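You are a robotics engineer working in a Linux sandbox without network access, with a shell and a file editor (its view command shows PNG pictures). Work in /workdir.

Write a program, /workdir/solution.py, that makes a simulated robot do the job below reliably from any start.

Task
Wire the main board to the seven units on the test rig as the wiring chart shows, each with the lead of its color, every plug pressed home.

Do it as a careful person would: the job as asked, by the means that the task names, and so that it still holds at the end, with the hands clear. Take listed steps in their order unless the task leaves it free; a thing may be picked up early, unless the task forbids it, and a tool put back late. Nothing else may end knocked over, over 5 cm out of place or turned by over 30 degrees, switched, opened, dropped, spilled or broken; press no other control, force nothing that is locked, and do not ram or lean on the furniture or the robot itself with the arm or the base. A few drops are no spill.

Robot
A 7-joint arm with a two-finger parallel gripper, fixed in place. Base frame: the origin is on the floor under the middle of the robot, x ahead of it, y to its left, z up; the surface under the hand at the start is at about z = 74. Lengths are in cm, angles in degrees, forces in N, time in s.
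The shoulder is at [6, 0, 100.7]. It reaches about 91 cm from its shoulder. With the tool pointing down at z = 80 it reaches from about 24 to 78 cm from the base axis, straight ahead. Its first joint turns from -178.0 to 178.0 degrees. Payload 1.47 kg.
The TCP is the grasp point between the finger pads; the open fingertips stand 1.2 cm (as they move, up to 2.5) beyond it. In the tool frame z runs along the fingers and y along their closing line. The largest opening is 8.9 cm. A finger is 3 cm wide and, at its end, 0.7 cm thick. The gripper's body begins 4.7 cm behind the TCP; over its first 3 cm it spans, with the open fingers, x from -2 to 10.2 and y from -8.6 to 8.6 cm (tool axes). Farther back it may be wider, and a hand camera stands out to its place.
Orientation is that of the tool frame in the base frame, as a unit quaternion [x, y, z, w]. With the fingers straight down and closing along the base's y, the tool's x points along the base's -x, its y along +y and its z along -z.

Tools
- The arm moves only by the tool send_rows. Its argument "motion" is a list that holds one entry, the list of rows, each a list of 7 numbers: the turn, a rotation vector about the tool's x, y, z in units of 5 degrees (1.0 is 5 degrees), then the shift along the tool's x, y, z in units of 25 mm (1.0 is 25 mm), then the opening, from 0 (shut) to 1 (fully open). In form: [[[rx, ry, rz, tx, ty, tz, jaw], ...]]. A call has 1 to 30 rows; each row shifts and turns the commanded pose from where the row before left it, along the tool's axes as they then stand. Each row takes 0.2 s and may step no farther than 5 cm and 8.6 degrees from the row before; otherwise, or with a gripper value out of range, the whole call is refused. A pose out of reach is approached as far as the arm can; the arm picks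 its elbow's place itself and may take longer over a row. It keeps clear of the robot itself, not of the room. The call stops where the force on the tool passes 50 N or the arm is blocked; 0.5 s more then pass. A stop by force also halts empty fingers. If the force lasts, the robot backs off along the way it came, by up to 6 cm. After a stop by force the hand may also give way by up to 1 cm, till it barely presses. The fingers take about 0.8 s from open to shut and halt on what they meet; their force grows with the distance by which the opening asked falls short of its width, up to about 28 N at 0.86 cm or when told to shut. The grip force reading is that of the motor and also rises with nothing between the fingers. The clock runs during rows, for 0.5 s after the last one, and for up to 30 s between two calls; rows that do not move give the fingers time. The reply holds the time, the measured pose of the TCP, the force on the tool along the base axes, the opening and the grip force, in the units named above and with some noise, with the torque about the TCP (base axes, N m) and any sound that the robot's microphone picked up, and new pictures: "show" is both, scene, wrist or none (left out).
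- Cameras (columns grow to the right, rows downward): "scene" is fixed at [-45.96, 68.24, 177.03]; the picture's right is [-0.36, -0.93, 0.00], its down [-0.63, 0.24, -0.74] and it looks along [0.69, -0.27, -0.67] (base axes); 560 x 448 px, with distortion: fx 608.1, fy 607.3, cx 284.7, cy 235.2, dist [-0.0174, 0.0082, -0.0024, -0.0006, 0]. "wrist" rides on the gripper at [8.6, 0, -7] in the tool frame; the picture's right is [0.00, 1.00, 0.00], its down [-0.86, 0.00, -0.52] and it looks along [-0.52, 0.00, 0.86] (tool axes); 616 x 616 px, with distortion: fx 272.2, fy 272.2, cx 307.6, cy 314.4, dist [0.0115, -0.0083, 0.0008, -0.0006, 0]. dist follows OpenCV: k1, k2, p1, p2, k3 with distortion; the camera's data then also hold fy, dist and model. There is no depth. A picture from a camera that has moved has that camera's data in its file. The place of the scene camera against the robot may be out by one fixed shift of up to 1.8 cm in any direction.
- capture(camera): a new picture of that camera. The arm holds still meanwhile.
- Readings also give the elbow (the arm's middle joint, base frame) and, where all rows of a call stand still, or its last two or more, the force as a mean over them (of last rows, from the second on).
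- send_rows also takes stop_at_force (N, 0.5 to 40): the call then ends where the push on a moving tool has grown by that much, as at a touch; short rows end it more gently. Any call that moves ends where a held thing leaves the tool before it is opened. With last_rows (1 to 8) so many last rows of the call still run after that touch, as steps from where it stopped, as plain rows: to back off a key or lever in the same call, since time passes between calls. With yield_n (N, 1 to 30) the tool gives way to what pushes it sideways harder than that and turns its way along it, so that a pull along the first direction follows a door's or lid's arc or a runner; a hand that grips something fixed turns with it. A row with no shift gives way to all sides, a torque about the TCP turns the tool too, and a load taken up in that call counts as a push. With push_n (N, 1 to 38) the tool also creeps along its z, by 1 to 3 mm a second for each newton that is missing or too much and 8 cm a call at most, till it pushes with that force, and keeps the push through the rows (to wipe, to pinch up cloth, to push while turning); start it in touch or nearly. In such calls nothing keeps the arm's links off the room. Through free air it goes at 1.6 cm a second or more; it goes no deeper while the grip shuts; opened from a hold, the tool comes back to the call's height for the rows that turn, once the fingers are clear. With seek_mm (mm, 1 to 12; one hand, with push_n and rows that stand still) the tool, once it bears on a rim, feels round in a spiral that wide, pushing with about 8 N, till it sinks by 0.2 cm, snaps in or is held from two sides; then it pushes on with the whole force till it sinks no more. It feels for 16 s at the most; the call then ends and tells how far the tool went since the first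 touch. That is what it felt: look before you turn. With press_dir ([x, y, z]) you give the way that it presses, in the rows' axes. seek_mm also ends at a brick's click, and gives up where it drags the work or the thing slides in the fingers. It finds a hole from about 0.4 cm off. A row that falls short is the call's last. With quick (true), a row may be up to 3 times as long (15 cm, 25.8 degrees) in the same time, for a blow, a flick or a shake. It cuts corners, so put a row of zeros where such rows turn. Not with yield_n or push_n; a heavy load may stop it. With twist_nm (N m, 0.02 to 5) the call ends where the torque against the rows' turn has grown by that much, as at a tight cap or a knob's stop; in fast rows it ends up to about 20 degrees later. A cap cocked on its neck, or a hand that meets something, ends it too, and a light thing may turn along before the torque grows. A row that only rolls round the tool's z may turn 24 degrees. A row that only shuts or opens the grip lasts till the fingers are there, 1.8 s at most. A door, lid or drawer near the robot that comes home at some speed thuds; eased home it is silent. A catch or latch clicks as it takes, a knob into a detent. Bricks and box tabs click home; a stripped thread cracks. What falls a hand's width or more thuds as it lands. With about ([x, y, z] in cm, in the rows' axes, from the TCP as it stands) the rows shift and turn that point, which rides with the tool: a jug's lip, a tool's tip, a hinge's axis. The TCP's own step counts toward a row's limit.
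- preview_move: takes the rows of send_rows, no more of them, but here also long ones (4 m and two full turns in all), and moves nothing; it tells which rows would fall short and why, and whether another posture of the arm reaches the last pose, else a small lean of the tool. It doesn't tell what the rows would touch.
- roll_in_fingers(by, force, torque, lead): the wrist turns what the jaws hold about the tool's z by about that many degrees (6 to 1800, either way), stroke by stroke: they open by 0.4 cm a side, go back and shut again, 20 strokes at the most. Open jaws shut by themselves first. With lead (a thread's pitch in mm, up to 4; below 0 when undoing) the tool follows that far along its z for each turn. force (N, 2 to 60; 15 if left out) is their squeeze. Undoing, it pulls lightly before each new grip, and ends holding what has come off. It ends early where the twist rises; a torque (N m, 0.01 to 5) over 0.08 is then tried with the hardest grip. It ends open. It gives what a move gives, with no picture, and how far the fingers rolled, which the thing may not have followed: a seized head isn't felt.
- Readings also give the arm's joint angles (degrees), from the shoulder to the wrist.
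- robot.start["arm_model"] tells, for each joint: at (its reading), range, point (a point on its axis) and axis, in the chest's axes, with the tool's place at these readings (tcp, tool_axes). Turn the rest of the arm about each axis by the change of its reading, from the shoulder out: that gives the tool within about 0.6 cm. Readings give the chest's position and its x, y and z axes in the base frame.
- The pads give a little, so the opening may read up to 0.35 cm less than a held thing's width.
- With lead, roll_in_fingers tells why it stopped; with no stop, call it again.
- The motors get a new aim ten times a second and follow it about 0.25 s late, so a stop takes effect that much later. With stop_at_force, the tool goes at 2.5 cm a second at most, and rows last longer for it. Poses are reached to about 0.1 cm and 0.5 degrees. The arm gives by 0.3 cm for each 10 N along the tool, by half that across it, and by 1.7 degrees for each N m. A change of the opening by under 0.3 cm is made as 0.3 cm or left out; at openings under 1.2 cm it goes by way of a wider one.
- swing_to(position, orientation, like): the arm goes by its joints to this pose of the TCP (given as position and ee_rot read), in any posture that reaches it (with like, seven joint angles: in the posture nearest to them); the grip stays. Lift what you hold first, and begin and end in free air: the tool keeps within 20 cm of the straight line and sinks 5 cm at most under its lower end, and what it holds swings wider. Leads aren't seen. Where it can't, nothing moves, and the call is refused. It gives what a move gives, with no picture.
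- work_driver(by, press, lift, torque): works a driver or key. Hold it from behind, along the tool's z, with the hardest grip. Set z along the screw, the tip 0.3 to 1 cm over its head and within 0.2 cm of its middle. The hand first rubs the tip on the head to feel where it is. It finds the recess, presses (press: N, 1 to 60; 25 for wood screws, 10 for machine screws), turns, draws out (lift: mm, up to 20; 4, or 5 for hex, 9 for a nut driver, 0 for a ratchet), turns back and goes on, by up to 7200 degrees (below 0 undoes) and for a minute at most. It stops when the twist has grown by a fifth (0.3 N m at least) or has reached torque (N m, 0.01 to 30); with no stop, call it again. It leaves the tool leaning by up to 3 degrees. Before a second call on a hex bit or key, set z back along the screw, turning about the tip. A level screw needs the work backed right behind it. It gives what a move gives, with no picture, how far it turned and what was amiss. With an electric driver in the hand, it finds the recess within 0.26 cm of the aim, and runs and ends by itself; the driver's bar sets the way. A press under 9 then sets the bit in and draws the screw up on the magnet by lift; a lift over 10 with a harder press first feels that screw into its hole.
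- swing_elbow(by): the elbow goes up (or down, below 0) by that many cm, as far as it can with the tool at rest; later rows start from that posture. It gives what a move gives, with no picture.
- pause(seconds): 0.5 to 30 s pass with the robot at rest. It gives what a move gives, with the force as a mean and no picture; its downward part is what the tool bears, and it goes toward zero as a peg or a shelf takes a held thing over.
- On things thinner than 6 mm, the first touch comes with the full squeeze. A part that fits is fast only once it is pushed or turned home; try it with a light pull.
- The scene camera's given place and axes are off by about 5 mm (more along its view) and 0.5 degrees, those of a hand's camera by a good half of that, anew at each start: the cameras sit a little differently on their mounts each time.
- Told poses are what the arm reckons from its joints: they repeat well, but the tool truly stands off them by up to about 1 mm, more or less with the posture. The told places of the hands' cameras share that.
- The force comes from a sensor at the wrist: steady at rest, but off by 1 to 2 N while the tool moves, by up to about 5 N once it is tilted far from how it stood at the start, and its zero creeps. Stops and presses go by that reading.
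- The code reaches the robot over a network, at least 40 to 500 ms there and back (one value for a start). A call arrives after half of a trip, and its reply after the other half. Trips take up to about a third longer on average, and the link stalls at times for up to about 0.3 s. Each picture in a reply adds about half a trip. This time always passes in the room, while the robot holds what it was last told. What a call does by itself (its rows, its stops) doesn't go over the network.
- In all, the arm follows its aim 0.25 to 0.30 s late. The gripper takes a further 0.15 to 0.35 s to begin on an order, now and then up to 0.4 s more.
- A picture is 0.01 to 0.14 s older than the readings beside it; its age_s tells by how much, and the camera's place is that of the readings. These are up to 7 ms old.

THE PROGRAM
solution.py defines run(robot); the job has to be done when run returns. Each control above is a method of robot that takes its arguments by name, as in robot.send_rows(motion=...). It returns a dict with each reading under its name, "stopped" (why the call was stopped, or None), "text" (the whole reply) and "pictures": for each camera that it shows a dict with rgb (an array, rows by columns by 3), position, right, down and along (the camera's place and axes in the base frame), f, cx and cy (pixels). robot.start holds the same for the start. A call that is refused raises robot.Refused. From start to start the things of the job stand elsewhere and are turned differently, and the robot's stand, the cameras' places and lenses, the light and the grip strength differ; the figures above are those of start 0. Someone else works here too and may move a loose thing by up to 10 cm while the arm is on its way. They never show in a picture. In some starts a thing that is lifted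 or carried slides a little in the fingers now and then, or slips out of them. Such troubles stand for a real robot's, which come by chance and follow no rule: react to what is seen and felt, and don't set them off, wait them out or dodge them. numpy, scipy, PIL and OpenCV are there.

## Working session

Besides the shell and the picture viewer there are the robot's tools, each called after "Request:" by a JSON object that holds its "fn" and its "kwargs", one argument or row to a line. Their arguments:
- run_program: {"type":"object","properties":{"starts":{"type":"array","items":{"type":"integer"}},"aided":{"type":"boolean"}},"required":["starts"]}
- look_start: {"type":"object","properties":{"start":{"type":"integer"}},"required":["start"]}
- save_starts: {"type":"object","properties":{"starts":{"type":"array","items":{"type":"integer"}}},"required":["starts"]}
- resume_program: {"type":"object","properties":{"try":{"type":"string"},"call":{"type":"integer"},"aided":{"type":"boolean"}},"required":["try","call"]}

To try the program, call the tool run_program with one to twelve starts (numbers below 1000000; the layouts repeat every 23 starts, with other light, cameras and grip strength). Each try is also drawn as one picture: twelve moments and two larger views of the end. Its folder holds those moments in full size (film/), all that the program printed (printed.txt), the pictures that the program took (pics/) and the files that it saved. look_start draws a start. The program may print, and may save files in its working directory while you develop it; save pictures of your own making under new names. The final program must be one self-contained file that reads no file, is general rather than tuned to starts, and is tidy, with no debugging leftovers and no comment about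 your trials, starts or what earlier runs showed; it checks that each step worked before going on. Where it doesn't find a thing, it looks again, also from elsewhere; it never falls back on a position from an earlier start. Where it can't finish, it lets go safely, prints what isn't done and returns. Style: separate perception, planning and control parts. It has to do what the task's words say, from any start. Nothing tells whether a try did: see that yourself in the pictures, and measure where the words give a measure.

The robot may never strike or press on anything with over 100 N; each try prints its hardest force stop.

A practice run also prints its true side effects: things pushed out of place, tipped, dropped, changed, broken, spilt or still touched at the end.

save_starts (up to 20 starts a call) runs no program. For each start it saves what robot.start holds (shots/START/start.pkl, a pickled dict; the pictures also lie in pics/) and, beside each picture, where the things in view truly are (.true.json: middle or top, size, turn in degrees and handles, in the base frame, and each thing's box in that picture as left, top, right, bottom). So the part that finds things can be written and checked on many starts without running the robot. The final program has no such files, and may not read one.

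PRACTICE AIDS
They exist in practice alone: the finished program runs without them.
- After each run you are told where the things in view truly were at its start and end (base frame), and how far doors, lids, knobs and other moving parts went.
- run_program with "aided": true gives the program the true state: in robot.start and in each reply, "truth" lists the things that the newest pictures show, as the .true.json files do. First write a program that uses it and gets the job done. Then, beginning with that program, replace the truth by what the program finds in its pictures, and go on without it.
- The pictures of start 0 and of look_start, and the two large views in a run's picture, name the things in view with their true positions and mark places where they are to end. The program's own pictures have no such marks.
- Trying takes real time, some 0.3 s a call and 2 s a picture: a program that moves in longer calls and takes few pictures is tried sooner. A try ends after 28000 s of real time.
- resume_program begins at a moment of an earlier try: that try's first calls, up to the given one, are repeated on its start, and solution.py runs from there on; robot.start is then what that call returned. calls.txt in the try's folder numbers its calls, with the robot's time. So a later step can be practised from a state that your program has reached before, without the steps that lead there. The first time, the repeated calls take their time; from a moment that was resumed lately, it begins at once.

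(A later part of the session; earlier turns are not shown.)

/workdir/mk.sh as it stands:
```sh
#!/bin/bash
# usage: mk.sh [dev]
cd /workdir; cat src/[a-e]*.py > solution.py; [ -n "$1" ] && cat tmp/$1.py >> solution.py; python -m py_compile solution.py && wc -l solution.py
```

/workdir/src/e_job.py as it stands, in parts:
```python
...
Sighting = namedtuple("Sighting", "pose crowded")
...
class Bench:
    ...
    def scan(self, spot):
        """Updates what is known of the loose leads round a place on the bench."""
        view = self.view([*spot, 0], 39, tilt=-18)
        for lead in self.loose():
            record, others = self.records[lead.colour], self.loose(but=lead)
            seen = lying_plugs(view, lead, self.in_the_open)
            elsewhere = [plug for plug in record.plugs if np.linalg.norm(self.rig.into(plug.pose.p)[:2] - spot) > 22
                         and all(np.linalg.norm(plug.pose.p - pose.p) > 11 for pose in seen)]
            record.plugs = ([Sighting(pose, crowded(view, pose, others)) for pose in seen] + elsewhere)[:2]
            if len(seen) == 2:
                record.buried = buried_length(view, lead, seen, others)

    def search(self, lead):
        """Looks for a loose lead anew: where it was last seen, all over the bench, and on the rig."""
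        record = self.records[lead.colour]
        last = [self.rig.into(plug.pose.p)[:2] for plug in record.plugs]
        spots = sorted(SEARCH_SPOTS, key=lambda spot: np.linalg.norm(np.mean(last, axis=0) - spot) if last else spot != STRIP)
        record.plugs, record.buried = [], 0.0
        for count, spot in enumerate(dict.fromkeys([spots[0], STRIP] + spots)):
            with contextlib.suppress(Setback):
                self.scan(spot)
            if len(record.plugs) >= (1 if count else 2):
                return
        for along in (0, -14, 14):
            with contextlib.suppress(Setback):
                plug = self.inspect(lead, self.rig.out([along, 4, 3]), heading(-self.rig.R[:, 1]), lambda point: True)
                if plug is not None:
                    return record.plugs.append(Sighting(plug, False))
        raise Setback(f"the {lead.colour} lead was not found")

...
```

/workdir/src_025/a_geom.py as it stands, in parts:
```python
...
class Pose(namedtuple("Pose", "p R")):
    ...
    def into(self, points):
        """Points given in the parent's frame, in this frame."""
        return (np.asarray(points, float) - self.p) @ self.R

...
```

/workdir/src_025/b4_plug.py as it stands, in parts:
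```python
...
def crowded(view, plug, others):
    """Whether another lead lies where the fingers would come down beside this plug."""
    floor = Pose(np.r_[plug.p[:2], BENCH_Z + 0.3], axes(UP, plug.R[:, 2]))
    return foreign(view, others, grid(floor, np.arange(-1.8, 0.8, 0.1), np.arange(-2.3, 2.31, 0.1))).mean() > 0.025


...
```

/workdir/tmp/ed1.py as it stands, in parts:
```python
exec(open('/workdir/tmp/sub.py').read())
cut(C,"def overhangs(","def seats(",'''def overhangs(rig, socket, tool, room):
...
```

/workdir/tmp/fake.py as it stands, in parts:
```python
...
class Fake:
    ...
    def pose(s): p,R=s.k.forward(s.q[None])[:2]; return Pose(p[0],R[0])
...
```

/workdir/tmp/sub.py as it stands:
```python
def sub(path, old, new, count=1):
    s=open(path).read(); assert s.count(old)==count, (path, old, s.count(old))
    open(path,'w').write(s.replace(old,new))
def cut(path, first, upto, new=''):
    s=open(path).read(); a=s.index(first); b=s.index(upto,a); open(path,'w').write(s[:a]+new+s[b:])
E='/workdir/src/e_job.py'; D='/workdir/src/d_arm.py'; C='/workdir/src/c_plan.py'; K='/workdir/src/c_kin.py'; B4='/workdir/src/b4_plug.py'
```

```bash
cd /workdir && python tmp/s1.py tmp/a.png 2 1.0 025_start17:15,290; cat tmp/t10.py; sed -n 1,108p src/b1_view.py; grep -n "purple" runs/025_start17/log.txt | cut -c1-150 | head -50
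```

```text
exec(open('/workdir/tmp/ld.py').read())
W=[('blue',0,0,1),('red',0,1,0),('purple',1,2,4),('yellow',0,3,3),('white',1,4,2),('green',1,5,6),('orange',0,6,5)]
LEADS={c:Lead(c,FLAT_BODY if f else ROUND_BODY,j,7+u) for c,f,j,u in W}
def overlay(view,lead,pose,h=2.9,size=240):
    c=view.project(pose.p); s=view.scale(pose.p)*h; k=size/(2*s)
    M=np.array([[k,0,size/2-k*c[0]],[0,k,size/2-k*c[1]]]); im=cv2.warpAffine(view.rgb,M,(size,size),flags=cv2.INTER_CUBIC)
    C=np.array(list(itertools.product((-1,1),repeat=3))); P=view.project(pose.out(C*lead.body))@M[:,:2].T+M[:,2]
    for i,j in itertools.combinations(range(8),2):
        if abs(C[i]-C[j]).sum()==2: cv2.line(im,tuple(P[i].round().astype(int).tolist()),tuple(P[j].round().astype(int).tolist()),(0,255,255),1)
    P=view.project(pose.out([[0,0,1.2],[0,0,2.2]]))@M[:,:2].T+M[:,2]; cv2.line(im,*[tuple(p.round().astype(int).tolist()) for p in P],(255,0,255),1)
    return im
def ypr(R):
    z=R[:,2]; y=heading(z); p=-np.degrees(np.arcsin(z[2])); r=heading((plug_axes(y,p).T@R)[:,0]); return np.array([y,p,r]).round(1)
_G={}
def gains_of(run):
    if run not in _G:
        _G[run]=1.0; V=vs(run); w=loadv(run,V[4]); views=[loadv(run,V[i]) for i in (0,2,3)]
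        for v in views: v.camera=v.told@(w.told.inverse()@w.camera)
        _G[run]=colour_gains(views,w.rig)
    return _G[run]
def loadv(run,n):
    d=pickle.load(open(f'/workdir/runs/{run}/v{n:03d}.pkl','rb')); p=d['pic']; p['rgb']=cv2.imdecode(p['rgb'],1)
    v=View(p,d['mount'] and Pose(*d['mount']),d['rig'] and Pose(*d['rig']),gains_of(run)); v.truth=d['truth'] or []; v.rig=d['rig'] and Pose(*d['rig']); v.tool=Pose(*d['tool']); return v
def vs(run): return sorted(int(f.split('/v')[-1][:-4]) for f in glob.glob(f'/workdir/runs/{run}/v*.pkl'))
def layer_ov(view,lead,pose,size=240):
    import copy; v=copy.copy(view); L=view.layers(lead.colour); v.rgb=(np.dstack([L[...,0],L[...,0],np.maximum(L[...,0],L[...,1])])*255).astype(np.uint8); return overlay(v,lead,pose,size=size)

# ---------------------------------------------------------------- perception: pictures

# Each lead's plastic in dim light: its range of hue in degrees and its least saturation; then how bright light
# shifts the hue and lowers the saturation. White is told apart otherwise.
HUES = {"red": (-14, 8, 0.52, 3, 0.12), "orange": (10, 33, 0.52, 8, 0.12), "yellow": (39, 62, 0.5, 6, 0.12),
        "green": (112, 140, 0.48, 0, 0.15), "blue": (218, 243, 0.54, -6, 0.06), "purple": (249, 295, 0.44, 0, 0.14)}
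BENCH_TINT = np.array([0.79, 1.0, 1.16])    # the bench top's red, green and blue in neutral light
HAND_ROW = 520                              # the gripper's body fills the hand camera's picture from this row on


def balanced(rgb, gains):
    """The picture with its colour cast taken out; what is overexposed stays white."""
    rgb = rgb / 255
    return np.float32(np.maximum(np.minimum(rgb * gains, 1), rgb[..., 1:2] * ramp(rgb, 0.5, 1.0)))


class View:
    """A picture with the camera that took it."""

    def __init__(self, picture, mount=None, rig=None, gains=1.0):
        self.rgb, self.rig = picture["rgb"], rig
        self.matrix = np.array([[picture["f"], 0, picture["cx"]],
                                [0, picture.get("fy", picture["f"]), picture["cy"]], [0, 0, 1]])
        self.dist = np.array(picture.get("dist", np.zeros(5)), float)
        told = np.column_stack([picture["right"], picture["down"], picture["along"]])
        self.told = Pose(np.array(picture["position"], float), from_rotvec(rotvec(told)))
        self.camera = self.told if mount is None else self.told @ mount
        self.hsv = cv2.cvtColor(cv2.GaussianBlur(balanced(self.rgb, gains), (0, 0), 0.6), cv2.COLOR_RGB2HSV)
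        self.kept = {}

    def plain(self):
        """An image that is 1 where the camera looks past the rig."""
        rows, cols = np.indices(self.rgb.shape[:2])[:, ::2, ::2]
        places = self.on_level(np.column_stack([cols.ravel(), rows.ravel()]), BENCH_Z + 0.4)
        return cv2.resize(np.float32(~on_rig(self.rig, places)).reshape(rows.shape), self.rgb.shape[1::-1])

    def layers(self, colour):
        """An image of four layers: likeness to a lead's colour, darkness, not hidden by the hand, not before the rig."""
        if colour not in self.kept:
            clear = np.indices(self.rgb.shape[:2])[0] < HAND_ROW
            self.kept[colour] = np.float32(np.dstack([likeness(self, colour) * clear, darkness(self), clear, self.plain]))
        return self.kept[colour]

    def project(self, points, camera=None):
        """Pixels of points in the base frame; far outside the picture for what is behind the camera."""
        local = (camera or self.camera).into(points)
        depth = np.maximum(local[..., 2], 1e-3)
        x, y = local[..., 0] / depth, local[..., 1] / depth
        k1, k2, p1, p2, k3 = self.dist
        r2 = np.minimum(x * x + y * y, 3.0)
        gain = 1 + r2 * (k1 + r2 * (k2 + r2 * k3))
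        bent = np.stack([x * gain + 2 * p1 * x * y + p2 * (r2 + 2 * x * x),
                         y * gain + p1 * (r2 + 2 * y * y) + 2 * p2 * x * y], axis=-1)
        return np.clip(bent * np.diag(self.matrix)[:2] + self.matrix[:2, 2], -9999, 9999)

    def rays(self, pixels):
        flat = cv2.undistortPoints(np.asarray(pixels, float).reshape(-1, 1, 2), self.matrix, self.dist)[:, 0]
        return unit(np.column_stack([flat, np.ones(len(flat))]) @ self.camera.R.T)

    def on_level(self, pixels, z):
        """Where the pixels' rays meet the level plane at height z."""
        rays = self.rays(pixels)
        return self.camera.p + rays * (z - self.camera.p[2]) / np.minimum(rays[:, 2:], -1e-3)

    def scale(self, points):
        """Pixels per cm at these points."""
        return self.matrix[0, 0] / np.maximum(self.camera.into(points)[..., 2], 1.0)

    def sample(self, image, points):
        """The image's values at a 2-D array of points; 0 outside the picture."""
        pixels = self.project(points).astype(np.float32)
        return cv2.remap(image, pixels[..., 0], pixels[..., 1], cv2.INTER_LINEAR)


def grid(frame, xs, ys):
    """Points in the frame's x-y plane; rows follow ys and columns follow xs."""
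    x, y = np.meshgrid(xs, ys)
    return frame.out(np.stack([x, y, np.zeros_like(x)], axis=-1))


def hue_mask(hsv, low, high, saturation):
    return ((hsv[..., 0] - low) % 360 <= high - low) & (hsv[..., 1] >= saturation) & (hsv[..., 2] > 0.06)


def disc(radius):
    return cv2.getStructuringElement(cv2.MORPH_ELLIPSE, (2 * radius + 1, 2 * radius + 1))


def locate_board(view):
    """The rig's rough frame from the green main board in one picture, and how well the board shows."""
    pitch = 0.5
    xs, ys = np.arange(0, 100, pitch), np.arange(-80, 80, pitch)
    green = hue_mask(view.hsv, 115, 180, 0.35).astype(np.float32)
    flat = view.sample(green, grid(Pose(UP * (BENCH_Z + 1.8), np.eye(3)), xs, ys))
    offsets = grid(Pose(np.zeros(3), np.eye(3)), *[np.arange(-19, 19.1, pitch)] * 2)
    found = []
    for angle in range(0, 180, 3):
        beyond = np.maximum(abs(offsets @ level(angle)) - 14, abs(offsets @ level(angle + 90)) - 4.5)
        inside, ring = beyond < 0, (beyond > 0.5) & (beyond < 3.5)
        scores = cv2.filter2D(flat, -1, inside / inside.sum() - 2 * ring / ring.sum(), borderType=cv2.BORDER_CONSTANT)
        _, score, _, (col, row) = cv2.minMaxLoc(scores)
        middle = np.array([xs[col], ys[row], BENCH_Z])
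        facing = angle if level(angle + 90) @ middle > 0 else angle + 180
        found.append((Pose(middle + 1.8 * level(facing + 90), turn(UP, facing)), score))
    return max(found, key=lambda item: item[1])

2:[15 30s] scan (36, 6) red:(32,23)(30,-6) purple:(44,-13)(40,15) yellow:(25,-17)(27,12)
52:[287 594s] == connect_board purple
53:[287 594s] SETBACK connect_board no plug of the purple lead can be taken w 2.6 q [ 42. -38.  -8. 154. -38.  40.  59.]
54:[290 603s] scan (36, 6) red:(32,23)(30,-6) purple:(40,15) yellow:(25,-17)(27,12)
55:[290 603s] == connect_board purple
56:[292 605s] scan (44, 24) red:(32,23)(30,-6) purple:(40,15) yellow:(27,12)(25,-17)
58:[294 610s] SETBACK connect_board no plug of the purple lead can be taken w 2.6 q [ -5. -92. -45. 162. -37.  72. -18.]
59:[297 616s] scan (36, 6) red:(30,-6)(32,23) purple:(40,15) yellow:(25,-17)(27,12)
60:[297 616s] == connect_board purple
61:[299 618s] scan (44, 24) red:(32,23)(30,-6) purple:(40,15) yellow:(27,12)(25,-17)
63:[305 632s]   inspect purple [39.8 15.   0.6] [96. -0.  0.] h 0.0 
65:[305 632s] SETBACK connect_board no plug of the purple lead can be taken w 2.6 q [  91.  -62. -139.   91.  -64.   -4.   12.]
66:[309 641s] scan (36, 6) red:(30,-6)(32,23) purple:(40,15) yellow:(25,-17)(27,12)
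67:[309 641s] == connect_board purple
68:[311 643s] scan (36, 6) red:(32,23)(30,-6) purple:(40,15) yellow:(25,-17)(27,12)
70:[317 656s]   inspect purple [39.8 15.   0.6] [96. -0.  0.] h 0.0 
72:[317 656s] SETBACK connect_board no plug of the purple lead can be taken w 2.6 q [ 102.  -56. -138.   81.  -50.   26.   15.]
73:[321 664s] scan (36, 6) red:(32,23)(30,-6) purple:(40,15) yellow:(25,-17)(27,12)
74:[321 664s] == connect_board purple
75:[323 666s] scan (36, 6) red:(32,23)(30,-6) purple:(40,15) yellow:(25,-17)(27,12)
77:[329 678s]   inspect purple [39.8 15.   0.6] [96. -0.  0.] h 0.0 
79:[329 678s] SETBACK connect_board no plug of the purple lead can be taken w 2.6 q [  93.  -87. -112.   47.  -16.   53.  -53.]
80:[333 686s] scan (36, 6) red:(32,23)(30,-6) purple:(40,15) yellow:(25,-17)(27,12)
81:[333 686s] == connect_board purple
82:[335 689s] scan (44, 24) red:(32,23)(30,-6) purple:(40,15) yellow:(27,12)(25,-17)
84:[341 704s]   inspect purple [39.8 15.   0.6] [96. -0.  0.] h 0.0 
86:[341 704s] SETBACK connect_board no plug of the purple lead can be taken w 2.6 q [  95.  -58. -140.   98.  -20.   -7.  -28.]
87:[345 710s] scan (36, 6) red:(30,-6)(32,23) purple:(40,15) yellow:(25,-17)(27,12)
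100:[422 863s] scan (36, 6) red:(32,23)(30,-6) purple:(40,15)
113:[507 1041s] scan (36, 6) purple:(40,15)
141:[673 1377s] == connect_board purple
142:[675 1382s] scan (36, 6) purple:(40,15)
144:[677 1386s] SETBACK connect_board no plug of the purple lead can be taken w 2.19 q [ -9. -89. -45. 163. -33.  70. -23.]
145:[680 1392s] scan (36, 6) purple:(40,15)
146:[680 1392s] == connect_board purple
147:[682 1395s] scan (44, 24) purple:(40,15)
149:[684 1400s] SETBACK connect_board no plug of the purple lead can be taken w 2.19 q [ -9. -89. -45. 163. -33.  69. -22.]
150:[687 1406s] scan (36, 6) purple:(40,15)
151:[687 1406s] == connect_board purple
152:[689 1409s] scan (44, 24) purple:(40,15)
154:[691 1414s] SETBACK connect_board no plug of the purple lead can be taken w 2.19 q [-10. -88. -44. 162. -32.  69. -23.]
155:[694 1420s] scan (36, 6) purple:(40,15)
156:[694 1420s] == connect_board purple
157:[696 1422s] scan (44, 24) purple:(40,15)
159:[698 1427s] SETBACK connect_board no plug of the purple lead can be taken w 2.19 q [-10. -88. -44. 162. -32.  70. -24.]
160:[701 1434s] scan (36, 6) purple:(40,15)
161:[701 1434s] == connect_board purple
162:[703 1436s] scan (44, 24) purple:(40,15)
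164:[705 1440s] SETBACK connect_board no plug of the purple lead can be taken w 2.19 q [-11. -88. -44. 164. -32.  68. -24.]
165:[708 1447s] scan (36, 6) purple:(40,15)
```

View /workdir/tmp/a.png

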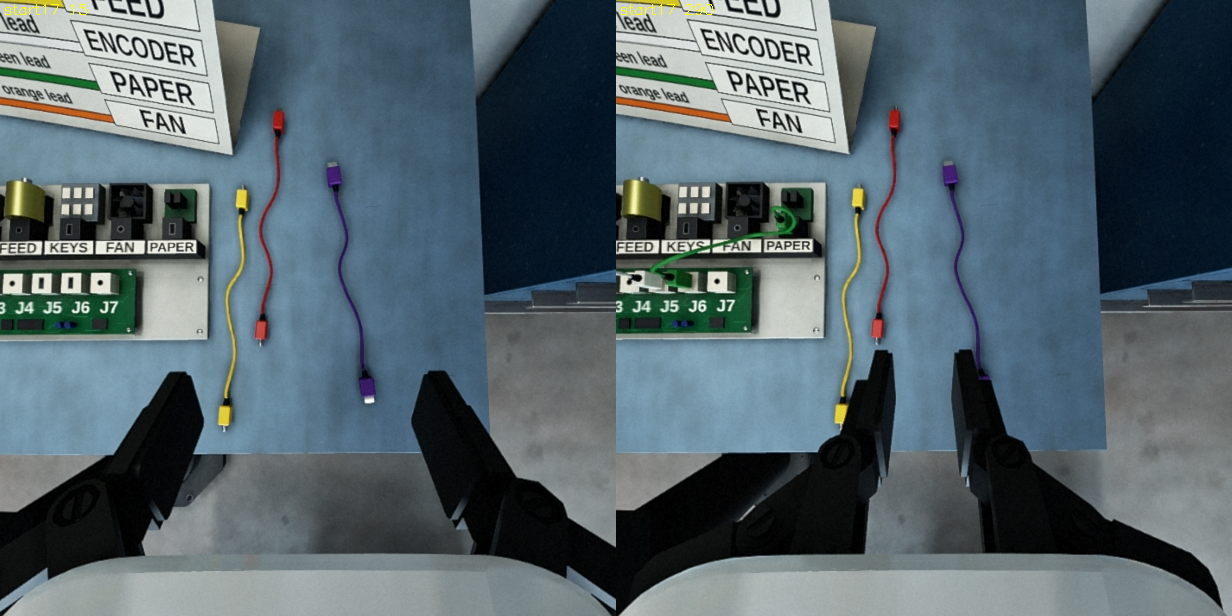

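```bash
cd /workdir && python - <<'EOF'
exec(open('/workdir/tmp/sub.py').read())
sub(E,'''        """Updates what is known of the loose leads round a place on the bench."""
''','''        """Updates what is known of the loose leads round a place on the bench.

        A plug that doesn't show is kept in mind if it is far off, or if its lead's other plug lies unmoved."""
''')
sub(E,'''            elsewhere = [plug for plug in record.plugs if np.linalg.norm(self.rig.into(plug.pose.p)[:2] - spot) > 22
                         and all(np.linalg.norm(plug.pose.p - pose.p) > 11 for pose in seen)]
            record.plugs = ([Sighting(pose, crowded(view, pose, others)) for pose in seen] + elsewhere)[:2]
''','''            gaps = [min((np.linalg.norm(plug.pose.p - pose.p) for pose in seen), default=np.inf) for plug in record.plugs]
            unseen = [plug for plug, gap in zip(record.plugs, gaps)
                      if gap > 11 and (min(gaps) < 1 or np.linalg.norm(self.rig.into(plug.pose.p)[:2] - spot) > 22)]
            record.plugs = ([Sighting(pose, crowded(view, pose, others)) for pose in seen] + unseen)[:2]
''')
sub(E,"if len(record.plugs) >= (1 if count else 2):","if len(record.plugs) >= (2 if count < 3 else 1):")
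EOF
sleep 330; cat tmp/new_a.txt | cut -c1-210
```

```text
0 seated 14 sim 1011 real 26 swings 44 q4 167 whiA:68/0 whiB:50/-180 greA:68/0 greB:48/-90 purA:68/-180 purB:58/-90 yelA:62/-120 yelB:56/-90 redA:62/-180 redB:53/-120 bluA:68/-180 bluB:54/-90 oraA:68/0 oraB:68/
1 seated 14 sim 1008 real 25 swings 48 q4 157 whiA:62/0 whiB:59/-180 greA:68/0 greB:59/-180 purA:68/-180 purB:56/-90 yelA:68/-90 yelB:62/-90 redA:68/-180 redB:52/-60 bluA:68/-180 bluB:50/-60 oraA:68/0 oraB:52/-
2 seated 14 sim 1026 real 25 swings 52 q4 159 whiA:68/0 whiB:53/-90 greA:68/0 greB:62/0 purA:68/-180 purB:65/0 yelA:56/-120 yelB:58/-90 redA:62/-180 redB:55/-60 bluA:68/-180 bluB:58/-90 oraA:68/0 oraB:50/-90 [-
white lead: the arm finds no way on with the plug
red lead: the arm finds no pose from which to look
3 seated 14 sim 1036 real 27 swings 46 q4 166 whiA:53/0 whiB:50/-180 greA:68/0 greB:57/-180 purA:68/-180 purB:54/-90 yelA:68/-60 yelB:53/-90 redA:53/-180 redB:53/-90 bluA:68/-180 bluB:60/-90 oraA:68/0 oraB:61/-
4 seated 14 sim 1019 real 25 swings 47 q4 156 whiA:68/0 whiB:59/-90 greA:68/0 greB:55/-180 purA:68/-180 purB:56/-90 yelA:68/-90 yelB:56/-90 redA:68/-180 redB:58/-90 bluA:68/-180 bluB:53/-90 oraA:68/0 oraB:53/-9
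5 seated 14 sim 1014 real 26 swings 47 q4 164 whiA:56/0 whiB:56/-90 greA:68/0 greB:61/-180 purA:68/-180 purB:65/-180 yelA:68/-90 yelB:53/-90 redA:68/-180 redB:55/-90 bluA:68/-180 bluB:56/-90 oraA:68/0 oraB:68/-
6 seated 14 sim 1046 real 26 swings 54 q4 152 whiA:56/0 whiB:53/-180 greA:68/0 greB:61/-90 purA:68/-180 purB:66/0 yelA:62/-120 yelB:53/-90 redA:68/-180 redB:61/-60 bluA:68/-180 bluB:62/-120 oraA:56/0 oraB:52/-9
7 seated 14 sim 1030 real 27 swings 53 q4 167 whiA:62/0 whiB:53/-180 greA:68/0 greB:56/-90 purA:68/-180 purB:67/0 yelA:62/-120 yelB:54/-90 redA:68/-180 redB:47/-60 bluA:68/-180 bluB:59/-60 oraA:68/0 oraB:53/-90
8 seated 14 sim 1068 real 34 swings 59 q4 162 whiA:56/0 whiB:62/-180 greA:56/0 greB:53/-180 purA:68/-180 purB:69/-180 yelA:68/-90 yelB:53/-90 redA:68/-180 redB:20/-63 redB:54/-60 bluA:68/-180 bluB:55/-90 oraA:6
9 seated 14 sim 1016 real 24 swings 49 q4 163 whiA:62/0 whiB:53/-180 greA:68/0 greB:62/-180 purA:68/-180 purB:54/-90 yelA:62/-120 yelB:53/-90 redA:68/-180 redB:47/-60 bluA:68/-180 bluB:50/-60 oraA:68/0 oraB:51/
10 seated 14 sim 1047 real 26 swings 53 q4 160 whiA:50/0 whiB:53/-180 greA:68/0 greB:53/-90 purA:68/-180 purB:64/0 yelA:62/-120 yelB:47/-90 redA:68/-180 redB:60/-90 bluA:68/-180 bluB:51/-90 oraA:68/0 oraB:54/-9
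11 seated 14 sim 1040 real 27 swings 53 q4 164 whiA:68/0 whiB:63/-90 greA:68/0 greB:57/-180 purA:68/-180 purB:55/-90 yelA:68/-90 yelB:53/-90 redA:50/-180 redB:20/-117 redB:62/-90 bluA:68/-180 bluB:63/-90 oraA:6
12 seated 14 sim 1022 real 29 swings 49 q4 172 whiA:68/0 whiB:58/-180 greA:62/0 greB:56/-180 purA:68/-180 purB:66/0 yelA:50/-60 yelB:59/-90 redA:68/-180 redB:54/-90 bluA:62/-180 bluB:59/-90 oraA:68/0 oraB:62/-9
13 seated 14 sim 1037 real 30 swings 60 q4 162 whiA:68/0 whiB:63/-180 greA:62/0 greB:57/-90 purA:68/-180 purB:53/-90 yelA:62/-60 yelB:53/-90 redA:68/-180 redB:59/-60 bluA:68/-180 bluB:61/-90 oraA:68/0 oraB:47/-
14 seated 14 sim 1038 real 27 swings 51 q4 165 whiA:68/0 whiB:55/-90 greA:68/0 greB:50/-180 purA:68/-180 purB:68/0 yelA:68/-120 yelB:53/-90 redA:68/-180 redB:53/-90 bluA:68/-180 bluB:58/-90 oraA:68/0 oraB:57/-6
16 seated 14 sim 1012 real 26 swings 48 q4 161 whiA:68/0 whiB:50/-180 greA:68/0 greB:54/-90 purA:68/-180 purB:64/0 yelA:62/-120 yelB:62/-90 redA:68/-180 redB:58/-60 bluA:68/-180 bluB:54/-90 oraA:68/0 oraB:53/-9
```

```bash
cd /workdir && sleep 45; tail -3 tmp/new_a.txt | cut -c1-100; python tmp/fake.py 17 | cut -c1-200; ./mk.sh dev && rm -rf src_026 && cp -r src src_026
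```

```text
16 seated 14 sim 1012 real 26 swings 48 q4 161 whiA:68/0 whiB:50/-180 greA:68/0 greB:54/-90 purA:68/
yellow lead: the arm fell short of its aim
18 seated 14 sim 1056 real 28 swings 58 q4 163 whiA:56/0 whiB:53/-180 greA:62/0 greB:53/-90 purA:68/
17 seated 14 sim 1030 real 27 swings 50 q4 170 whiA:56/0 whiB:55/-180 greA:62/0 greB:54/-90 purA:68/-180 purB:63/-90 yelA:68/-120 yelB:56/-90 redA:68/-180 redB:56/-90 bluA:68/-180 bluB:53/-90 oraA:68/
2067 solution.py
```

Request:
{"fn": "run_program", "kwargs": {
  "starts": [40,42,45,38,35,36,37,39,41,43,44,69]
}}

```text
start 40: the program ran to its end; ended at 1948 s after 1153 calls; force stops 0; side effects: none; picture: runs/027_start40/film.png
truly, at the start (base frame, cm): red lead middle [58.1, -49.9, 74.3]; red plug middle [43.8, -48.9, 74.7], turned -95.0 degrees; red plug middle [72.4, -51.2, 74.7], turned -95.0 degrees; blue lead middle [46.5, 19.5, 74.3]; blue plug middle [32.2, 21.1, 74.7], turned -97.0 degrees; blue plug middle [60.7, 17.6, 74.7], turned -97.0 degrees; white lead middle [56.0, 5.6, 74.3]; white plug middle [41.8, 7.3, 74.6], turned -98.0 degrees; white plug middle [70.1, 3.5, 74.6], turned -98.0 degrees; yellow lead middle [47.2, -45.2, 74.3]; yellow plug middle [32.9, -44.3, 74.7], turned -94.0 degrees; yellow plug middle [61.4, -46.3, 74.7], turned -94.0 degrees; purple lead middle [50.5, -60.6, 74.3]; purple plug middle [36.3, -62.7, 74.6], turned -82.0 degrees; purple plug middle [64.6, -58.7, 74.6], turned -82.0 degrees; orange lead middle [54.9, 14.3, 74.3]
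truly, at the end (base frame, cm): red lead middle [53.3, -3.1, 81.1]; red plug middle [56.6, 0.2, 78.6], turned 0.0 degrees; red plug middle [49.7, -11.7, 79.0], turned 2.0 degrees; blue lead middle [53.6, -4.4, 83.2]; blue plug middle [56.5, -6.2, 78.6], turned -1.0 degrees; blue plug middle [49.6, -8.2, 79.0], turned 0.0 degrees; white lead middle [56.0, -19.5, 83.8]; white plug middle [56.6, -12.6, 78.7], turned 180.0 degrees; white plug middle [49.6, -22.7, 79.1], turned 180.0 degrees; yellow lead middle [54.3, -20.4, 82.5]; yellow plug middle [56.5, -19.0, 78.6], turned -90.0 degrees; yellow plug middle [49.6, -19.0, 79.0], turned 120.0 degrees; purple lead middle [50.4, -22.2, 81.4]; purple plug middle [49.7, -15.4, 79.1], turned 180.0 degrees; purple plug middle [56.4, -25.4, 78.6], turned 180.0 degrees; orange lead middle [52.4, -33.0, 82.0]
white lead: the flat white plug sits askew in the fingers
white lead: the flat white plug sits askew in the fingers
orange lead: the plug did not go into its socket
seated 14 time 1947.3

start 42: the program ran to its end; ended at 1304 s after 715 calls; force stops 0; side effects: none; picture: runs/027_start42/film.png
truly, at the start (base frame, cm): red lead middle [56.0, -45.8, 74.3]; red plug middle [42.4, -50.4, 74.7], turned -74.0 degrees; red plug middle [69.5, -41.1, 74.7], turned -71.0 degrees; blue lead middle [47.7, 19.7, 74.3]; blue plug middle [33.4, 18.2, 74.7], turned -84.0 degrees; blue plug middle [61.9, 21.0, 74.7], turned -84.0 degrees; white lead middle [60.8, 10.3, 74.3]; white plug middle [46.7, 8.2, 74.6], turned -82.0 degrees; white plug middle [75.0, 12.2, 74.6], turned -82.0 degrees; yellow lead middle [47.7, -43.4, 74.5]; yellow plug middle [33.6, -40.9, 74.7], turned -102.0 degrees;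 yellow plug middle [61.8, -46.2, 74.7], turned -103.0 degrees; purple lead middle [50.6, -59.5, 74.3]; purple plug middle [37.0, -64.0, 74.6], turned -72.0 degrees; purple plug middle [64.2, -55.3, 74.6], turned -72.0 degrees; orange lead middle [53.2, 13.5, 74.3]
truly, at the end (base frame, cm): red lead middle [52.2, -5.8, 83.7]; red plug middle [56.4, 0.2, 78.6], turned -62.0 degrees; red plug middle [49.7, -11.8, 79.0], turned 29.0 degrees; blue lead middle [53.2, -4.8, 83.8]; blue plug middle [56.6, -6.2, 78.6], turned 1.0 degrees; blue plug middle [49.6, -8.2, 79.0], turned -1.0 degrees; white lead middle [56.0, -18.9, 83.4]; white plug middle [56.6, -12.6, 78.6], turned 179.0 degrees; white plug middle [49.7, -22.6, 79.0], turned 179.0 degrees; yellow lead middle [53.8, -22.8, 83.8]; yellow plug middle [49.7, -19.0, 79.1], turned -91.0 degrees; yellow plug middle [56.5, -19.0, 78.6], turned 0.0 degrees; purple lead middle [52.0, -21.6, 84.7]; purple plug middle [56.5, -25.4, 78.7], turned 1.0 degrees; purple plug middle [49.7, -15.4, 79.0], turned 0.0 degrees; orange lead middle [54.8, -27.7, 83.6]
purple lead: the flat purple plug sits askew in the fingers
red lead: the fingers did not close squarely on the red plug
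seated 14 time 1303.6

start 45: the program ran to its end; ended at 1584 s after 913 calls; force stops 0; side effects: none; picture: runs/027_start45/film.png
truly, at the start (base frame, cm): red lead middle [50.0, -53.0, 74.3]; red plug middle [35.7, -52.8, 74.7], turned -91.0 degrees; red plug middle [64.3, -53.4, 74.7], turned -91.0 degrees; blue lead middle [53.2, 11.8, 74.7]; blue plug middle [40.1, 17.6, 74.7], turned -114.0 degrees; blue plug middle [66.3, 6.1, 74.7], turned -114.0 degrees; white lead middle [45.8, 7.3, 74.3]; white plug middle [31.7, 4.6, 74.6], turned -80.0 degrees; white plug middle [59.8, 9.8, 74.6], turned -80.0 degrees; yellow lead middle [41.5, -44.3, 74.3]; yellow plug middle [27.4, -42.0, 74.7], turned -100.0 degrees; yellow plug middle [55.6, -46.8, 74.7], turned -100.0 degrees; purple lead middle [53.4, -60.2, 74.3]; purple plug middle [39.4, -63.0, 74.6], turned -79.0 degrees; purple plug middle [67.5, -57.6, 74.6], turned -79.0 degrees; orange lead middle [52.9, 11.8, 74.3]
truly, at the end (base frame, cm): red lead middle [48.2, -3.4, 81.4]; red plug middle [51.5, 0.2, 78.6], turned 0.0 degrees; red plug middle [44.7, -11.8, 79.0], turned 0.0 degrees; blue lead middle [49.4, -3.9, 83.1]; blue plug middle [51.6, -6.2, 78.6], turned 0.0 degrees; blue plug middle [44.6, -8.2, 79.0], turned 1.0 degrees; white lead middle [51.2, -18.8, 83.5]; white plug middle [44.6, -22.6, 79.1], turned 0.0 degrees; white plug middle [51.6, -12.6, 78.6], turned 0.0 degrees; yellow lead middle [51.1, -18.5, 81.5]; yellow plug middle [51.5, -19.0, 78.6], turned -90.0 degrees; yellow plug middle [44.7, -19.0, 79.0], turned 120.0 degrees; purple lead middle [45.5, -22.6, 82.1]; purple plug middle [44.7, -15.5, 79.1], turned 180.0 degrees; purple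 plug middle [51.5, -25.4, 78.6], turned 180.0 degrees; orange lead middle [50.0, -32.0, 81.8]
purple lead: the flat purple plug sits askew in the fingers
seated 14 time 1584.1

start 38: the program ran to its end; ended at 1085 s after 656 calls; force stops 0; side effects: none; picture: runs/027_start38/film.png
truly, at the start (base frame, cm): red lead middle [58.5, -45.9, 74.5]; red plug middle [44.8, -50.3, 74.7], turned -74.0 degrees; red plug middle [72.1, -41.5, 74.7], turned -70.0 degrees; blue lead middle [48.6, 20.2, 74.3]; blue plug middle [34.3, 19.6, 74.7], turned -88.0 degrees; blue plug middle [63.0, 20.6, 74.7], turned -88.0 degrees; white lead middle [57.0, 13.3, 74.3]; white plug middle [43.1, 9.7, 74.6], turned -72.0 degrees; white plug middle [71.0, 16.0, 74.6], turned -77.0 degrees; yellow lead middle [54.1, -46.7, 74.3]; yellow plug middle [40.0, -44.7, 74.7], turned -88.0 degrees; yellow plug middle [67.7, -50.5, 74.7], turned -101.0 degrees; purple lead middle [46.7, -52.3, 74.3]; purple plug middle [32.6, -50.2, 74.6], turned -99.0 degrees; purple plug middle [60.8, -54.6, 74.6], turned -99.0 degrees; orange lead middle [48.7, 8.3, 74.3]
truly, at the end (base frame, cm): red lead middle [53.1, -3.1, 81.1]; red plug middle [56.6, 0.2, 78.6], turned 0.0 degrees; red plug middle [49.7, -11.8, 79.0], turned 1.0 degrees; blue lead middle [53.6, -5.2, 83.5]; blue plug middle [56.5, -6.2, 78.6], turned 1.0 degrees; blue plug middle [49.6, -8.2, 79.0], turned 1.0 degrees; white lead middle [54.9, -18.5, 83.8]; white plug middle [56.5, -12.6, 78.6], turned 180.0 degrees; white plug middle [49.6, -22.6, 79.0], turned 180.0 degrees; yellow lead middle [54.6, -21.1, 83.5]; yellow plug middle [56.6, -19.0, 78.6], turned -90.0 degrees; yellow plug middle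 [49.6, -19.0, 79.0], turned 120.0 degrees; purple lead middle [53.8, -22.3, 85.0]; purple plug middle [56.6, -25.4, 78.6], turned 1.0 degrees; purple plug middle [49.7, -15.4, 79.0], turned 1.0 degrees; orange lead middle [53.6, -33.0, 83.8]
seated 14 time 1085.2

start 35: the program ran to its end; ended at 1291 s after 739 calls; force stops 0; side effects: none; picture: runs/027_start35/film.png
truly, at the start (base frame, cm): red lead middle [53.9, -56.6, 74.3]; red plug middle [39.6, -56.7, 74.7], turned -90.0 degrees; red plug middle [68.3, -56.7, 74.7], turned -90.0 degrees; blue lead middle [57.0, 16.7, 74.3]; blue plug middle [43.0, 13.9, 74.7], turned -79.0 degrees; blue plug middle [71.1, 19.4, 74.7], turned -79.0 degrees; white lead middle [45.4, 7.7, 74.3]; white plug middle [32.0, 12.7, 74.6], turned -111.0 degrees; white plug middle [58.7, 2.4, 74.6], turned -111.0 degrees; yellow lead middle [53.3, -52.3, 74.3]; yellow plug middle [39.0, -53.4, 74.7], turned -86.0 degrees; yellow plug middle [67.6, -51.5, 74.7], turned -86.0 degrees; purple lead middle [52.2, -60.6, 74.3]; purple plug middle [37.9, -60.0, 74.6], turned -93.0 degrees; purple plug middle [66.5, -61.4, 74.6], turned -93.0 degrees; orange lead middle [59.3, 7.7, 74.3]
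truly, at the end (base frame, cm): red lead middle [53.0, -8.1, 81.1]; red plug middle [56.6, -4.8, 78.6], turned 0.0 degrees; red plug middle [49.7, -16.8, 79.0], turned 1.0 degrees; blue lead middle [51.2, -10.6, 85.3]; blue plug middle [56.4, -11.2, 78.6], turned 3.0 degrees; blue plug middle [49.6, -13.1, 79.0], turned -1.0 degrees; white lead middle [54.5, -21.9, 83.6]; white plug middle [56.6, -17.6, 78.6], turned -180.0 degrees; white plug middle [49.8, -27.5, 79.1], turned 179.0 degrees; yellow lead middle [54.8, -26.3, 83.2]; yellow plug middle [56.5, -24.0, 78.6], turned -90.0 degrees; yellow plug middle [49.7, -24.0, 79.0], turned 119.0 degrees; purple lead middle [53.9, -27.2, 84.8]; purple plug middle [56.6, -30.5, 78.7], turned 1.0 degrees; purple plug middle [49.7, -20.4, 79.0], turned 1.0 degrees; orange lead middle [53.6, -36.4, 82.1]
purple lead: the flat purple plug sits askew in the fingers
orange lead: the arm finds no way on with the plug
seated 14 time 1290.5

start 36: the program ran to its end; ended at 1093 s after 663 calls; force stops 0; side effects: none; picture: runs/027_start36/film.png
truly, at the start (base frame, cm): red lead middle [51.9, -50.5, 74.3]; red plug middle [37.6, -51.1, 74.7], turned -88.0 degrees; red plug middle [66.2, -50.1, 74.7], turned -88.0 degrees; blue lead middle [59.0, 23.3, 74.3]; blue plug middle [45.0, 20.5, 74.7], turned -79.0 degrees; blue plug middle [73.1, 25.8, 74.7], turned -79.0 degrees; white lead middle [61.1, 9.4, 74.3]; white plug middle [46.9, 11.3, 74.6], turned -97.0 degrees; white plug middle [75.2, 7.1, 74.6], turned -99.0 degrees; yellow lead middle [45.9, -45.9, 74.3]; yellow plug middle [31.7, -43.8, 74.7], turned -99.0 degrees; yellow plug middle [60.1, -48.2, 74.7], turned -99.0 degrees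; purple lead middle [48.3, -57.5, 74.3]; purple plug middle [34.0, -57.1, 74.6], turned -92.0 degrees; purple plug middle [62.6, -58.1, 74.6], turned -92.0 degrees; orange lead middle [52.7, 13.6, 74.3]
truly, at the end (base frame, cm): red lead middle [52.4, -3.2, 81.9]; red plug middle [56.6, 0.3, 78.6], turned 30.0 degrees; red plug middle [49.7, -11.8, 79.0], turned 0.0 degrees; blue lead middle [52.5, -5.2, 85.1]; blue plug middle [56.4, -6.2, 78.6], turned 2.0 degrees; blue plug middle [49.6, -8.2, 79.0], turned 1.0 degrees; white lead middle [55.3, -18.6, 83.9]; white plug middle [56.5, -12.6, 78.6], turned -180.0 degrees; white plug middle [49.7, -22.7, 79.1], turned -180.0 degrees; yellow lead middle [54.5, -21.1, 83.6]; yellow plug middle [56.6, -19.0, 78.6], turned -90.0 degrees; yellow plug middle [49.6, -19.0, 79.0], turned 120.0 degrees; purple lead middle [52.8, -22.3, 84.8]; purple plug middle [56.5, -25.4, 78.6], turned 1.0 degrees; purple plug middle [49.7, -15.4, 79.0], turned 1.0 degrees; orange lead middle [53.2, -32.8, 83.2]
seated 14 time 1093.2

start 37: the program ran to its end; ended at 1309 s after 738 calls; force stops 0; side effects: none; picture: runs/027_start37/film.png
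truly, at the start (base frame, cm): red lead middle [56.6, -46.6, 74.3]; red plug middle [42.3, -45.4, 74.7], turned -95.0 degrees; red plug middle [70.8, -48.0, 74.7], turned -95.0 degrees; blue lead middle [58.9, 26.9, 74.5]; blue plug middle [45.3, 22.4, 74.7], turned -73.0 degrees; blue plug middle [72.5, 31.4, 74.7], turned -72.0 degrees; white lead middle [60.5, 15.1, 74.3]; white plug middle [46.2, 15.7, 74.6], turned -93.0 degrees; white plug middle [74.8, 14.2, 74.6], turned -93.0 degrees; yellow lead middle [47.5, -40.1, 74.3]; yellow plug middle [33.2, -38.5, 74.7], turned -97.0 degrees; yellow plug middle [61.7, -42.0, 74.7], turned -97.0 degrees; purple lead middle [50.6, -48.3, 74.3]; purple plug middle [36.4, -50.2, 74.6], turned -83.0 degrees; purple plug middle [64.7, -46.5, 74.6], turned -82.0 degrees; orange lead middle [50.7, 20.5, 74.3]
truly, at the end (base frame, cm): red lead middle [53.3, 1.8, 81.3]; red plug middle [56.6, 5.2, 78.6], turned 0.0 degrees; red plug middle [49.7, -6.7, 79.0], turned 1.0 degrees; blue lead middle [53.7, 0.0, 84.3]; blue plug middle [56.5, -1.2, 78.6], turned 1.0 degrees; blue plug middle [49.6, -3.2, 79.0], turned 1.0 degrees; white lead middle [55.7, -14.0, 84.4]; white plug middle [56.6, -7.6, 78.6], turned -180.0 degrees; white plug middle [49.6, -17.7, 79.1], turned 180.0 degrees; yellow lead middle [54.6, -14.7, 82.1]; yellow plug middle [56.5, -14.0, 78.6], turned -91.0 degrees; yellow plug middle [49.6, -14.0, 79.0], turned 120.0 degrees; purple lead middle [50.5, -17.3, 81.3]; purple plug middle [49.8, -10.4, 79.0], turned -180.0 degrees; purple plug middle [56.5, -20.4, 78.6], turned -179.0 degrees; orange lead middle [54.4, -27.1, 82.0]
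purple lead: the flat purple plug sits askew in the fingers
seated 14 time 1308.6

start 39: the program ran to its end; ended at 1358 s after 668 calls; force stops 0; side effects: none; picture: runs/027_start39/film.png
truly, at the start (base frame, cm): red lead middle [55.5, -41.0, 74.4]; red plug middle [41.3, -41.8, 74.7], turned -90.0 degrees; red plug middle [69.6, -38.5, 74.7], turned -74.0 degrees; blue lead middle [53.8, 29.3, 74.3]; blue plug middle [39.5, 29.6, 74.7], turned -92.0 degrees; blue plug middle [68.1, 28.8, 74.7], turned -92.0 degrees; white lead middle [55.8, 20.8, 74.3]; white plug middle [41.5, 20.1, 74.6], turned -89.0 degrees; white plug middle [70.1, 21.7, 74.6], turned -85.0 degrees; yellow lead middle [63.4, -40.4, 74.3]; yellow plug middle [49.3, -38.2, 74.7], turned -99.0 degrees; yellow plug middle [77.5, -42.7, 74.7], turned -96.0 degrees; purple lead middle [56.2, -50.3, 74.3]; purple plug middle [42.2, -53.5, 74.6], turned -77.0 degrees; purple plug middle [70.2, -47.3, 74.6], turned -77.0 degrees; orange lead middle [65.4, 23.9, 74.3]
truly, at the end (base frame, cm): red lead middle [58.1, 6.8, 81.2]; red plug middle [61.5, 10.2, 78.6], turned 0.0 degrees; red plug middle [54.8, -1.7, 79.0], turned 2.0 degrees; blue lead middle [58.5, 4.9, 84.0]; blue plug middle [61.6, 3.8, 78.6], turned 0.0 degrees; blue plug middle [54.6, 1.8, 79.0], turned 0.0 degrees; white lead middle [61.0, -9.0, 84.0]; white plug middle [61.6, -2.6, 78.6], turned -180.0 degrees; white plug middle [54.7, -12.6, 79.0], turned 179.0 degrees; yellow lead middle [60.8, -7.1, 84.3]; yellow plug middle [61.6, -9.0, 78.6], turned -90.0 degrees; yellow plug middle [54.7, -8.9, 79.0], turned 62.0 degrees; purple lead middle [61.3, -9.2, 84.1]; purple plug middle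 [61.5, -15.4, 78.6], turned 0.0 degrees; purple plug middle [54.7, -5.3, 79.1], turned 0.0 degrees; orange lead middle [58.5, -22.9, 83.5]
seated 14 time 1357.4

start 41: the program ran to its end; ended at 1224 s after 696 calls; force stops 0; side effects: none; picture: runs/027_start41/film.png
truly, at the start (base frame, cm): red lead middle [47.5, -47.1, 74.4]; red plug middle [33.2, -46.5, 74.7], turned -94.0 degrees; red plug middle [61.8, -47.1, 74.7], turned -87.0 degrees; blue lead middle [50.8, 21.9, 74.3]; blue plug middle [36.6, 23.6, 74.7], turned -100.0 degrees; blue plug middle [64.8, 18.7, 74.7], turned -100.0 degrees; white lead middle [52.4, 10.6, 74.3]; white plug middle [38.1, 11.8, 74.6], turned -95.0 degrees; white plug middle [66.6, 9.1, 74.6], turned -95.0 degrees; yellow lead middle [42.2, -38.2, 74.3]; yellow plug middle [28.0, -36.0, 74.7], turned -98.0 degrees; yellow plug middle [56.5, -39.5, 74.7], turned -91.0 degrees; purple lead middle [55.1, -49.0, 74.3]; purple plug middle [40.9, -50.4, 74.6], turned -88.0 degrees; purple plug middle [69.3, -48.0, 74.6], turned -87.0 degrees; orange lead middle [43.6, 19.7, 74.3]
truly, at the end (base frame, cm): red lead middle [48.4, 1.6, 81.1]; red plug middle [51.6, 5.2, 78.6], turned 0.0 degrees; red plug middle [44.7, -6.8, 79.0], turned 0.0 degrees; blue lead middle [47.6, 0.2, 83.6]; blue plug middle [51.5, -1.2, 78.7], turned -27.0 degrees; blue plug middle [44.7, -3.2, 79.0], turned -1.0 degrees; white lead middle [49.2, -13.8, 83.5]; white plug middle [51.5, -7.6, 78.6], turned -180.0 degrees; white plug middle [44.6, -17.6, 79.2], turned 179.0 degrees; yellow lead middle [50.6, -11.6, 83.9]; yellow plug middle [51.6, -14.0, 78.7], turned -82.0 degrees; yellow plug middle [44.7,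 -14.0, 79.0], turned 61.0 degrees; purple lead middle [50.2, -15.0, 82.6]; purple plug middle [51.5, -20.4, 78.6], turned 0.0 degrees; purple plug middle [44.6, -10.4, 79.1], turned 2.0 degrees; orange lead middle [50.1, -25.9, 80.5]
orange lead: the arm finds no way on with the plug
seated 14 time 1223.7

start 43: the program ran to its end; ended at 1200 s after 692 calls; force stops 0; side effects: none; picture: runs/027_start43/film.png
truly, at the start (base frame, cm): red lead middle [46.4, -43.4, 74.3]; red plug middle [34.2, -35.7, 74.7], turned -118.0 degrees; red plug middle [58.3, -51.3, 74.7], turned -122.0 degrees; blue lead middle [55.7, 26.8, 74.3]; blue plug middle [41.7, 24.1, 74.7], turned -80.0 degrees; blue plug middle [69.9, 29.2, 74.7], turned -80.0 degrees; white lead middle [54.1, 13.9, 74.3]; white plug middle [39.8, 13.9, 74.6], turned -91.0 degrees; white plug middle [68.4, 13.6, 74.6], turned -91.0 degrees; yellow lead middle [60.0, -46.8, 74.4]; yellow plug middle [45.6, -46.8, 74.7], turned -89.0 degrees; yellow plug middle [74.3, -47.5, 74.7], turned -95.0 degrees; purple lead middle [53.3, -56.2, 74.3]; purple plug middle [39.4, -52.8, 74.6], turned -104.0 degrees; purple plug middle [67.2, -59.8, 74.6], turned -104.0 degrees; orange lead middle [53.9, 19.2, 74.3]
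truly, at the end (base frame, cm): red lead middle [53.2, 1.7, 81.3]; red plug middle [56.6, 5.2, 78.6], turned 0.0 degrees; red plug middle [49.7, -6.7, 79.0], turned 1.0 degrees; blue lead middle [53.9, 0.7, 83.1]; blue plug middle [56.6, -1.2, 78.6], turned 0.0 degrees; blue plug middle [49.6, -3.2, 79.0], turned 1.0 degrees; white lead middle [55.9, -13.4, 84.2]; white plug middle [56.6, -7.6, 78.6], turned 180.0 degrees; white plug middle [49.7, -17.6, 79.0], turned 179.0 degrees; yellow lead middle [55.5, -11.9, 85.0]; yellow plug middle [56.6, -14.0, 78.6], turned 0.0 degrees; yellow plug middle [49.7, -14.0, 79.0], turned 60.0 degrees; purple lead middle [56.6, -14.6, 84.1]; purple plug middle [56.6, -20.4, 78.7], turned 0.0 degrees; purple plug middle [49.8, -10.4, 79.1], turned 1.0 degrees; orange lead middle [53.0, -27.7, 82.6]
blue lead: something is in the way of the blue plug
seated 14 time 1199.7

start 44: the program ran to its end; ended at 1338 s after 664 calls; force stops 0; side effects: none; picture: runs/027_start44/film.png
truly, at the start (base frame, cm): red lead middle [47.9, -48.7, 74.3]; red plug middle [33.5, -48.9, 74.7], turned -90.0 degrees; red plug middle [62.2, -48.7, 74.7], turned -90.0 degrees; blue lead middle [50.2, 23.8, 74.3]; blue plug middle [35.9, 24.3, 74.7], turned -93.0 degrees; blue plug middle [64.5, 23.0, 74.7], turned -93.0 degrees; white lead middle [52.7, 13.8, 74.3]; white plug middle [38.7, 11.2, 74.6], turned -80.0 degrees; white plug middle [66.8, 16.1, 74.6], turned -80.0 degrees; yellow lead middle [44.3, -41.4, 74.3]; yellow plug middle [30.0, -42.2, 74.7], turned -87.0 degrees; yellow plug middle [58.6, -40.8, 74.7], turned -87.0 degrees; purple lead middle [48.5, -56.3, 74.3]; purple plug middle [34.4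, -54.0, 74.6], turned -100.0 degrees; purple plug middle [62.5, -58.8, 74.6], turned -100.0 degrees; orange lead middle [42.7, 21.0, 74.3]
truly, at the end (base frame, cm): red lead middle [48.0, 1.9, 81.8]; red plug middle [51.5, 5.2, 78.6], turned 0.0 degrees; red plug middle [44.7, -6.7, 79.0], turned 1.0 degrees; blue lead middle [48.9, 0.2, 83.5]; blue plug middle [51.6, -1.2, 78.6], turned 1.0 degrees; blue plug middle [44.6, -3.2, 79.0], turned 1.0 degrees; white lead middle [51.0, -14.0, 83.2]; white plug middle [51.6, -7.6, 78.6], turned -180.0 degrees; white plug middle [44.7, -17.6, 79.0], turned 178.0 degrees; yellow lead middle [50.3, -11.5, 84.4]; yellow plug middle [51.6, -14.0, 78.6], turned 0.0 degrees; yellow plug middle [44.7, -14.0, 79.0], turned 60.0 degrees; purple lead middle [51.2, -14.4, 83.6]; purple plug middle [51.6, -20.4, 78.7], turned 0.0 degrees; purple plug middle [44.6, -10.3, 79.1], turned 1.0 degrees; orange lead middle [49.4, -27.7, 81.4]
orange lead: the orange plug is not where it was
seated 14 time 1337.1

start 69: the program ran to its end; ended at 2402 s after 987 calls; force stops 0; side effects: none; picture: runs/027_start69/film.png
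truly, at the start (base frame, cm): red lead middle [69.5, 5.9, 74.5]; red plug middle [56.2, 0.6, 74.7], turned -69.0 degrees; red plug middle [82.9, 10.9, 74.7], turned -70.0 degrees; blue lead middle [30.5, 61.0, 74.8]; blue plug middle [19.9, 51.4, 74.7], turned -48.0 degrees; blue plug middle [41.2, 70.5, 74.7], turned -48.0 degrees; white lead middle [29.2, 43.5, 74.3]; white plug middle [19.3, 33.2, 74.6], turned -44.0 degrees; white plug middle [39.3, 53.6, 74.6], turned -44.0 degrees; yellow lead middle [78.6, 9.6, 74.3]; yellow plug middle [68.1, -0.2, 74.7], turned -47.0 degrees; yellow plug middle [89.1, 19.3, 74.7], turned -47.0 degrees; purple lead middle [75.2, -2.2, 74.3]; purple plug middle [64.6, -11.8, 74.6], turned -48.0 degrees; purple plug middle [85.8, 7.3, 74.6], turned -48.0 degrees; orange lead middle [29.3, 52.8, 74.3]
truly, at the end (base frame, cm): red lead middle [43.4, 38.9, 81.5]; red plug middle [43.4, 43.6, 78.6], turned 45.0 degrees; red plug middle [47.0, 30.4, 79.0], turned 47.0 degrees; blue lead middle [44.1, 38.9, 82.2]; blue plug middle [47.9, 39.1, 78.6], turned 44.0 degrees; blue plug middle [44.5, 32.8, 79.0], turned 46.0 degrees; white lead middle [54.0, 27.8, 84.5]; white plug middle [52.5, 34.5, 78.6], turned -136.0 degrees; white plug middle [54.5, 22.0, 79.5], turned -140.0 degrees; yellow lead middle [53.7, 29.6, 85.4]; yellow plug middle [57.0, 30.1, 78.6], turned 45.0 degrees; yellow plug middle [52.1, 25.2, 79.0], turned 107.0 degrees; purple lead middle [56.4, 29.4, 84.8]; purple plug middle [61.5, 25.5, 78.6], turned 45.0 degrees; purple plug middle [49.5, 27.8, 79.1], turned 45.0 degrees; orange lead middle [63.6, 17.7, 82.5]
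white lead: the free white plug cannot be taken
white lead: the free white plug cannot be taken
time cap
seated 13 time 2401.7
```

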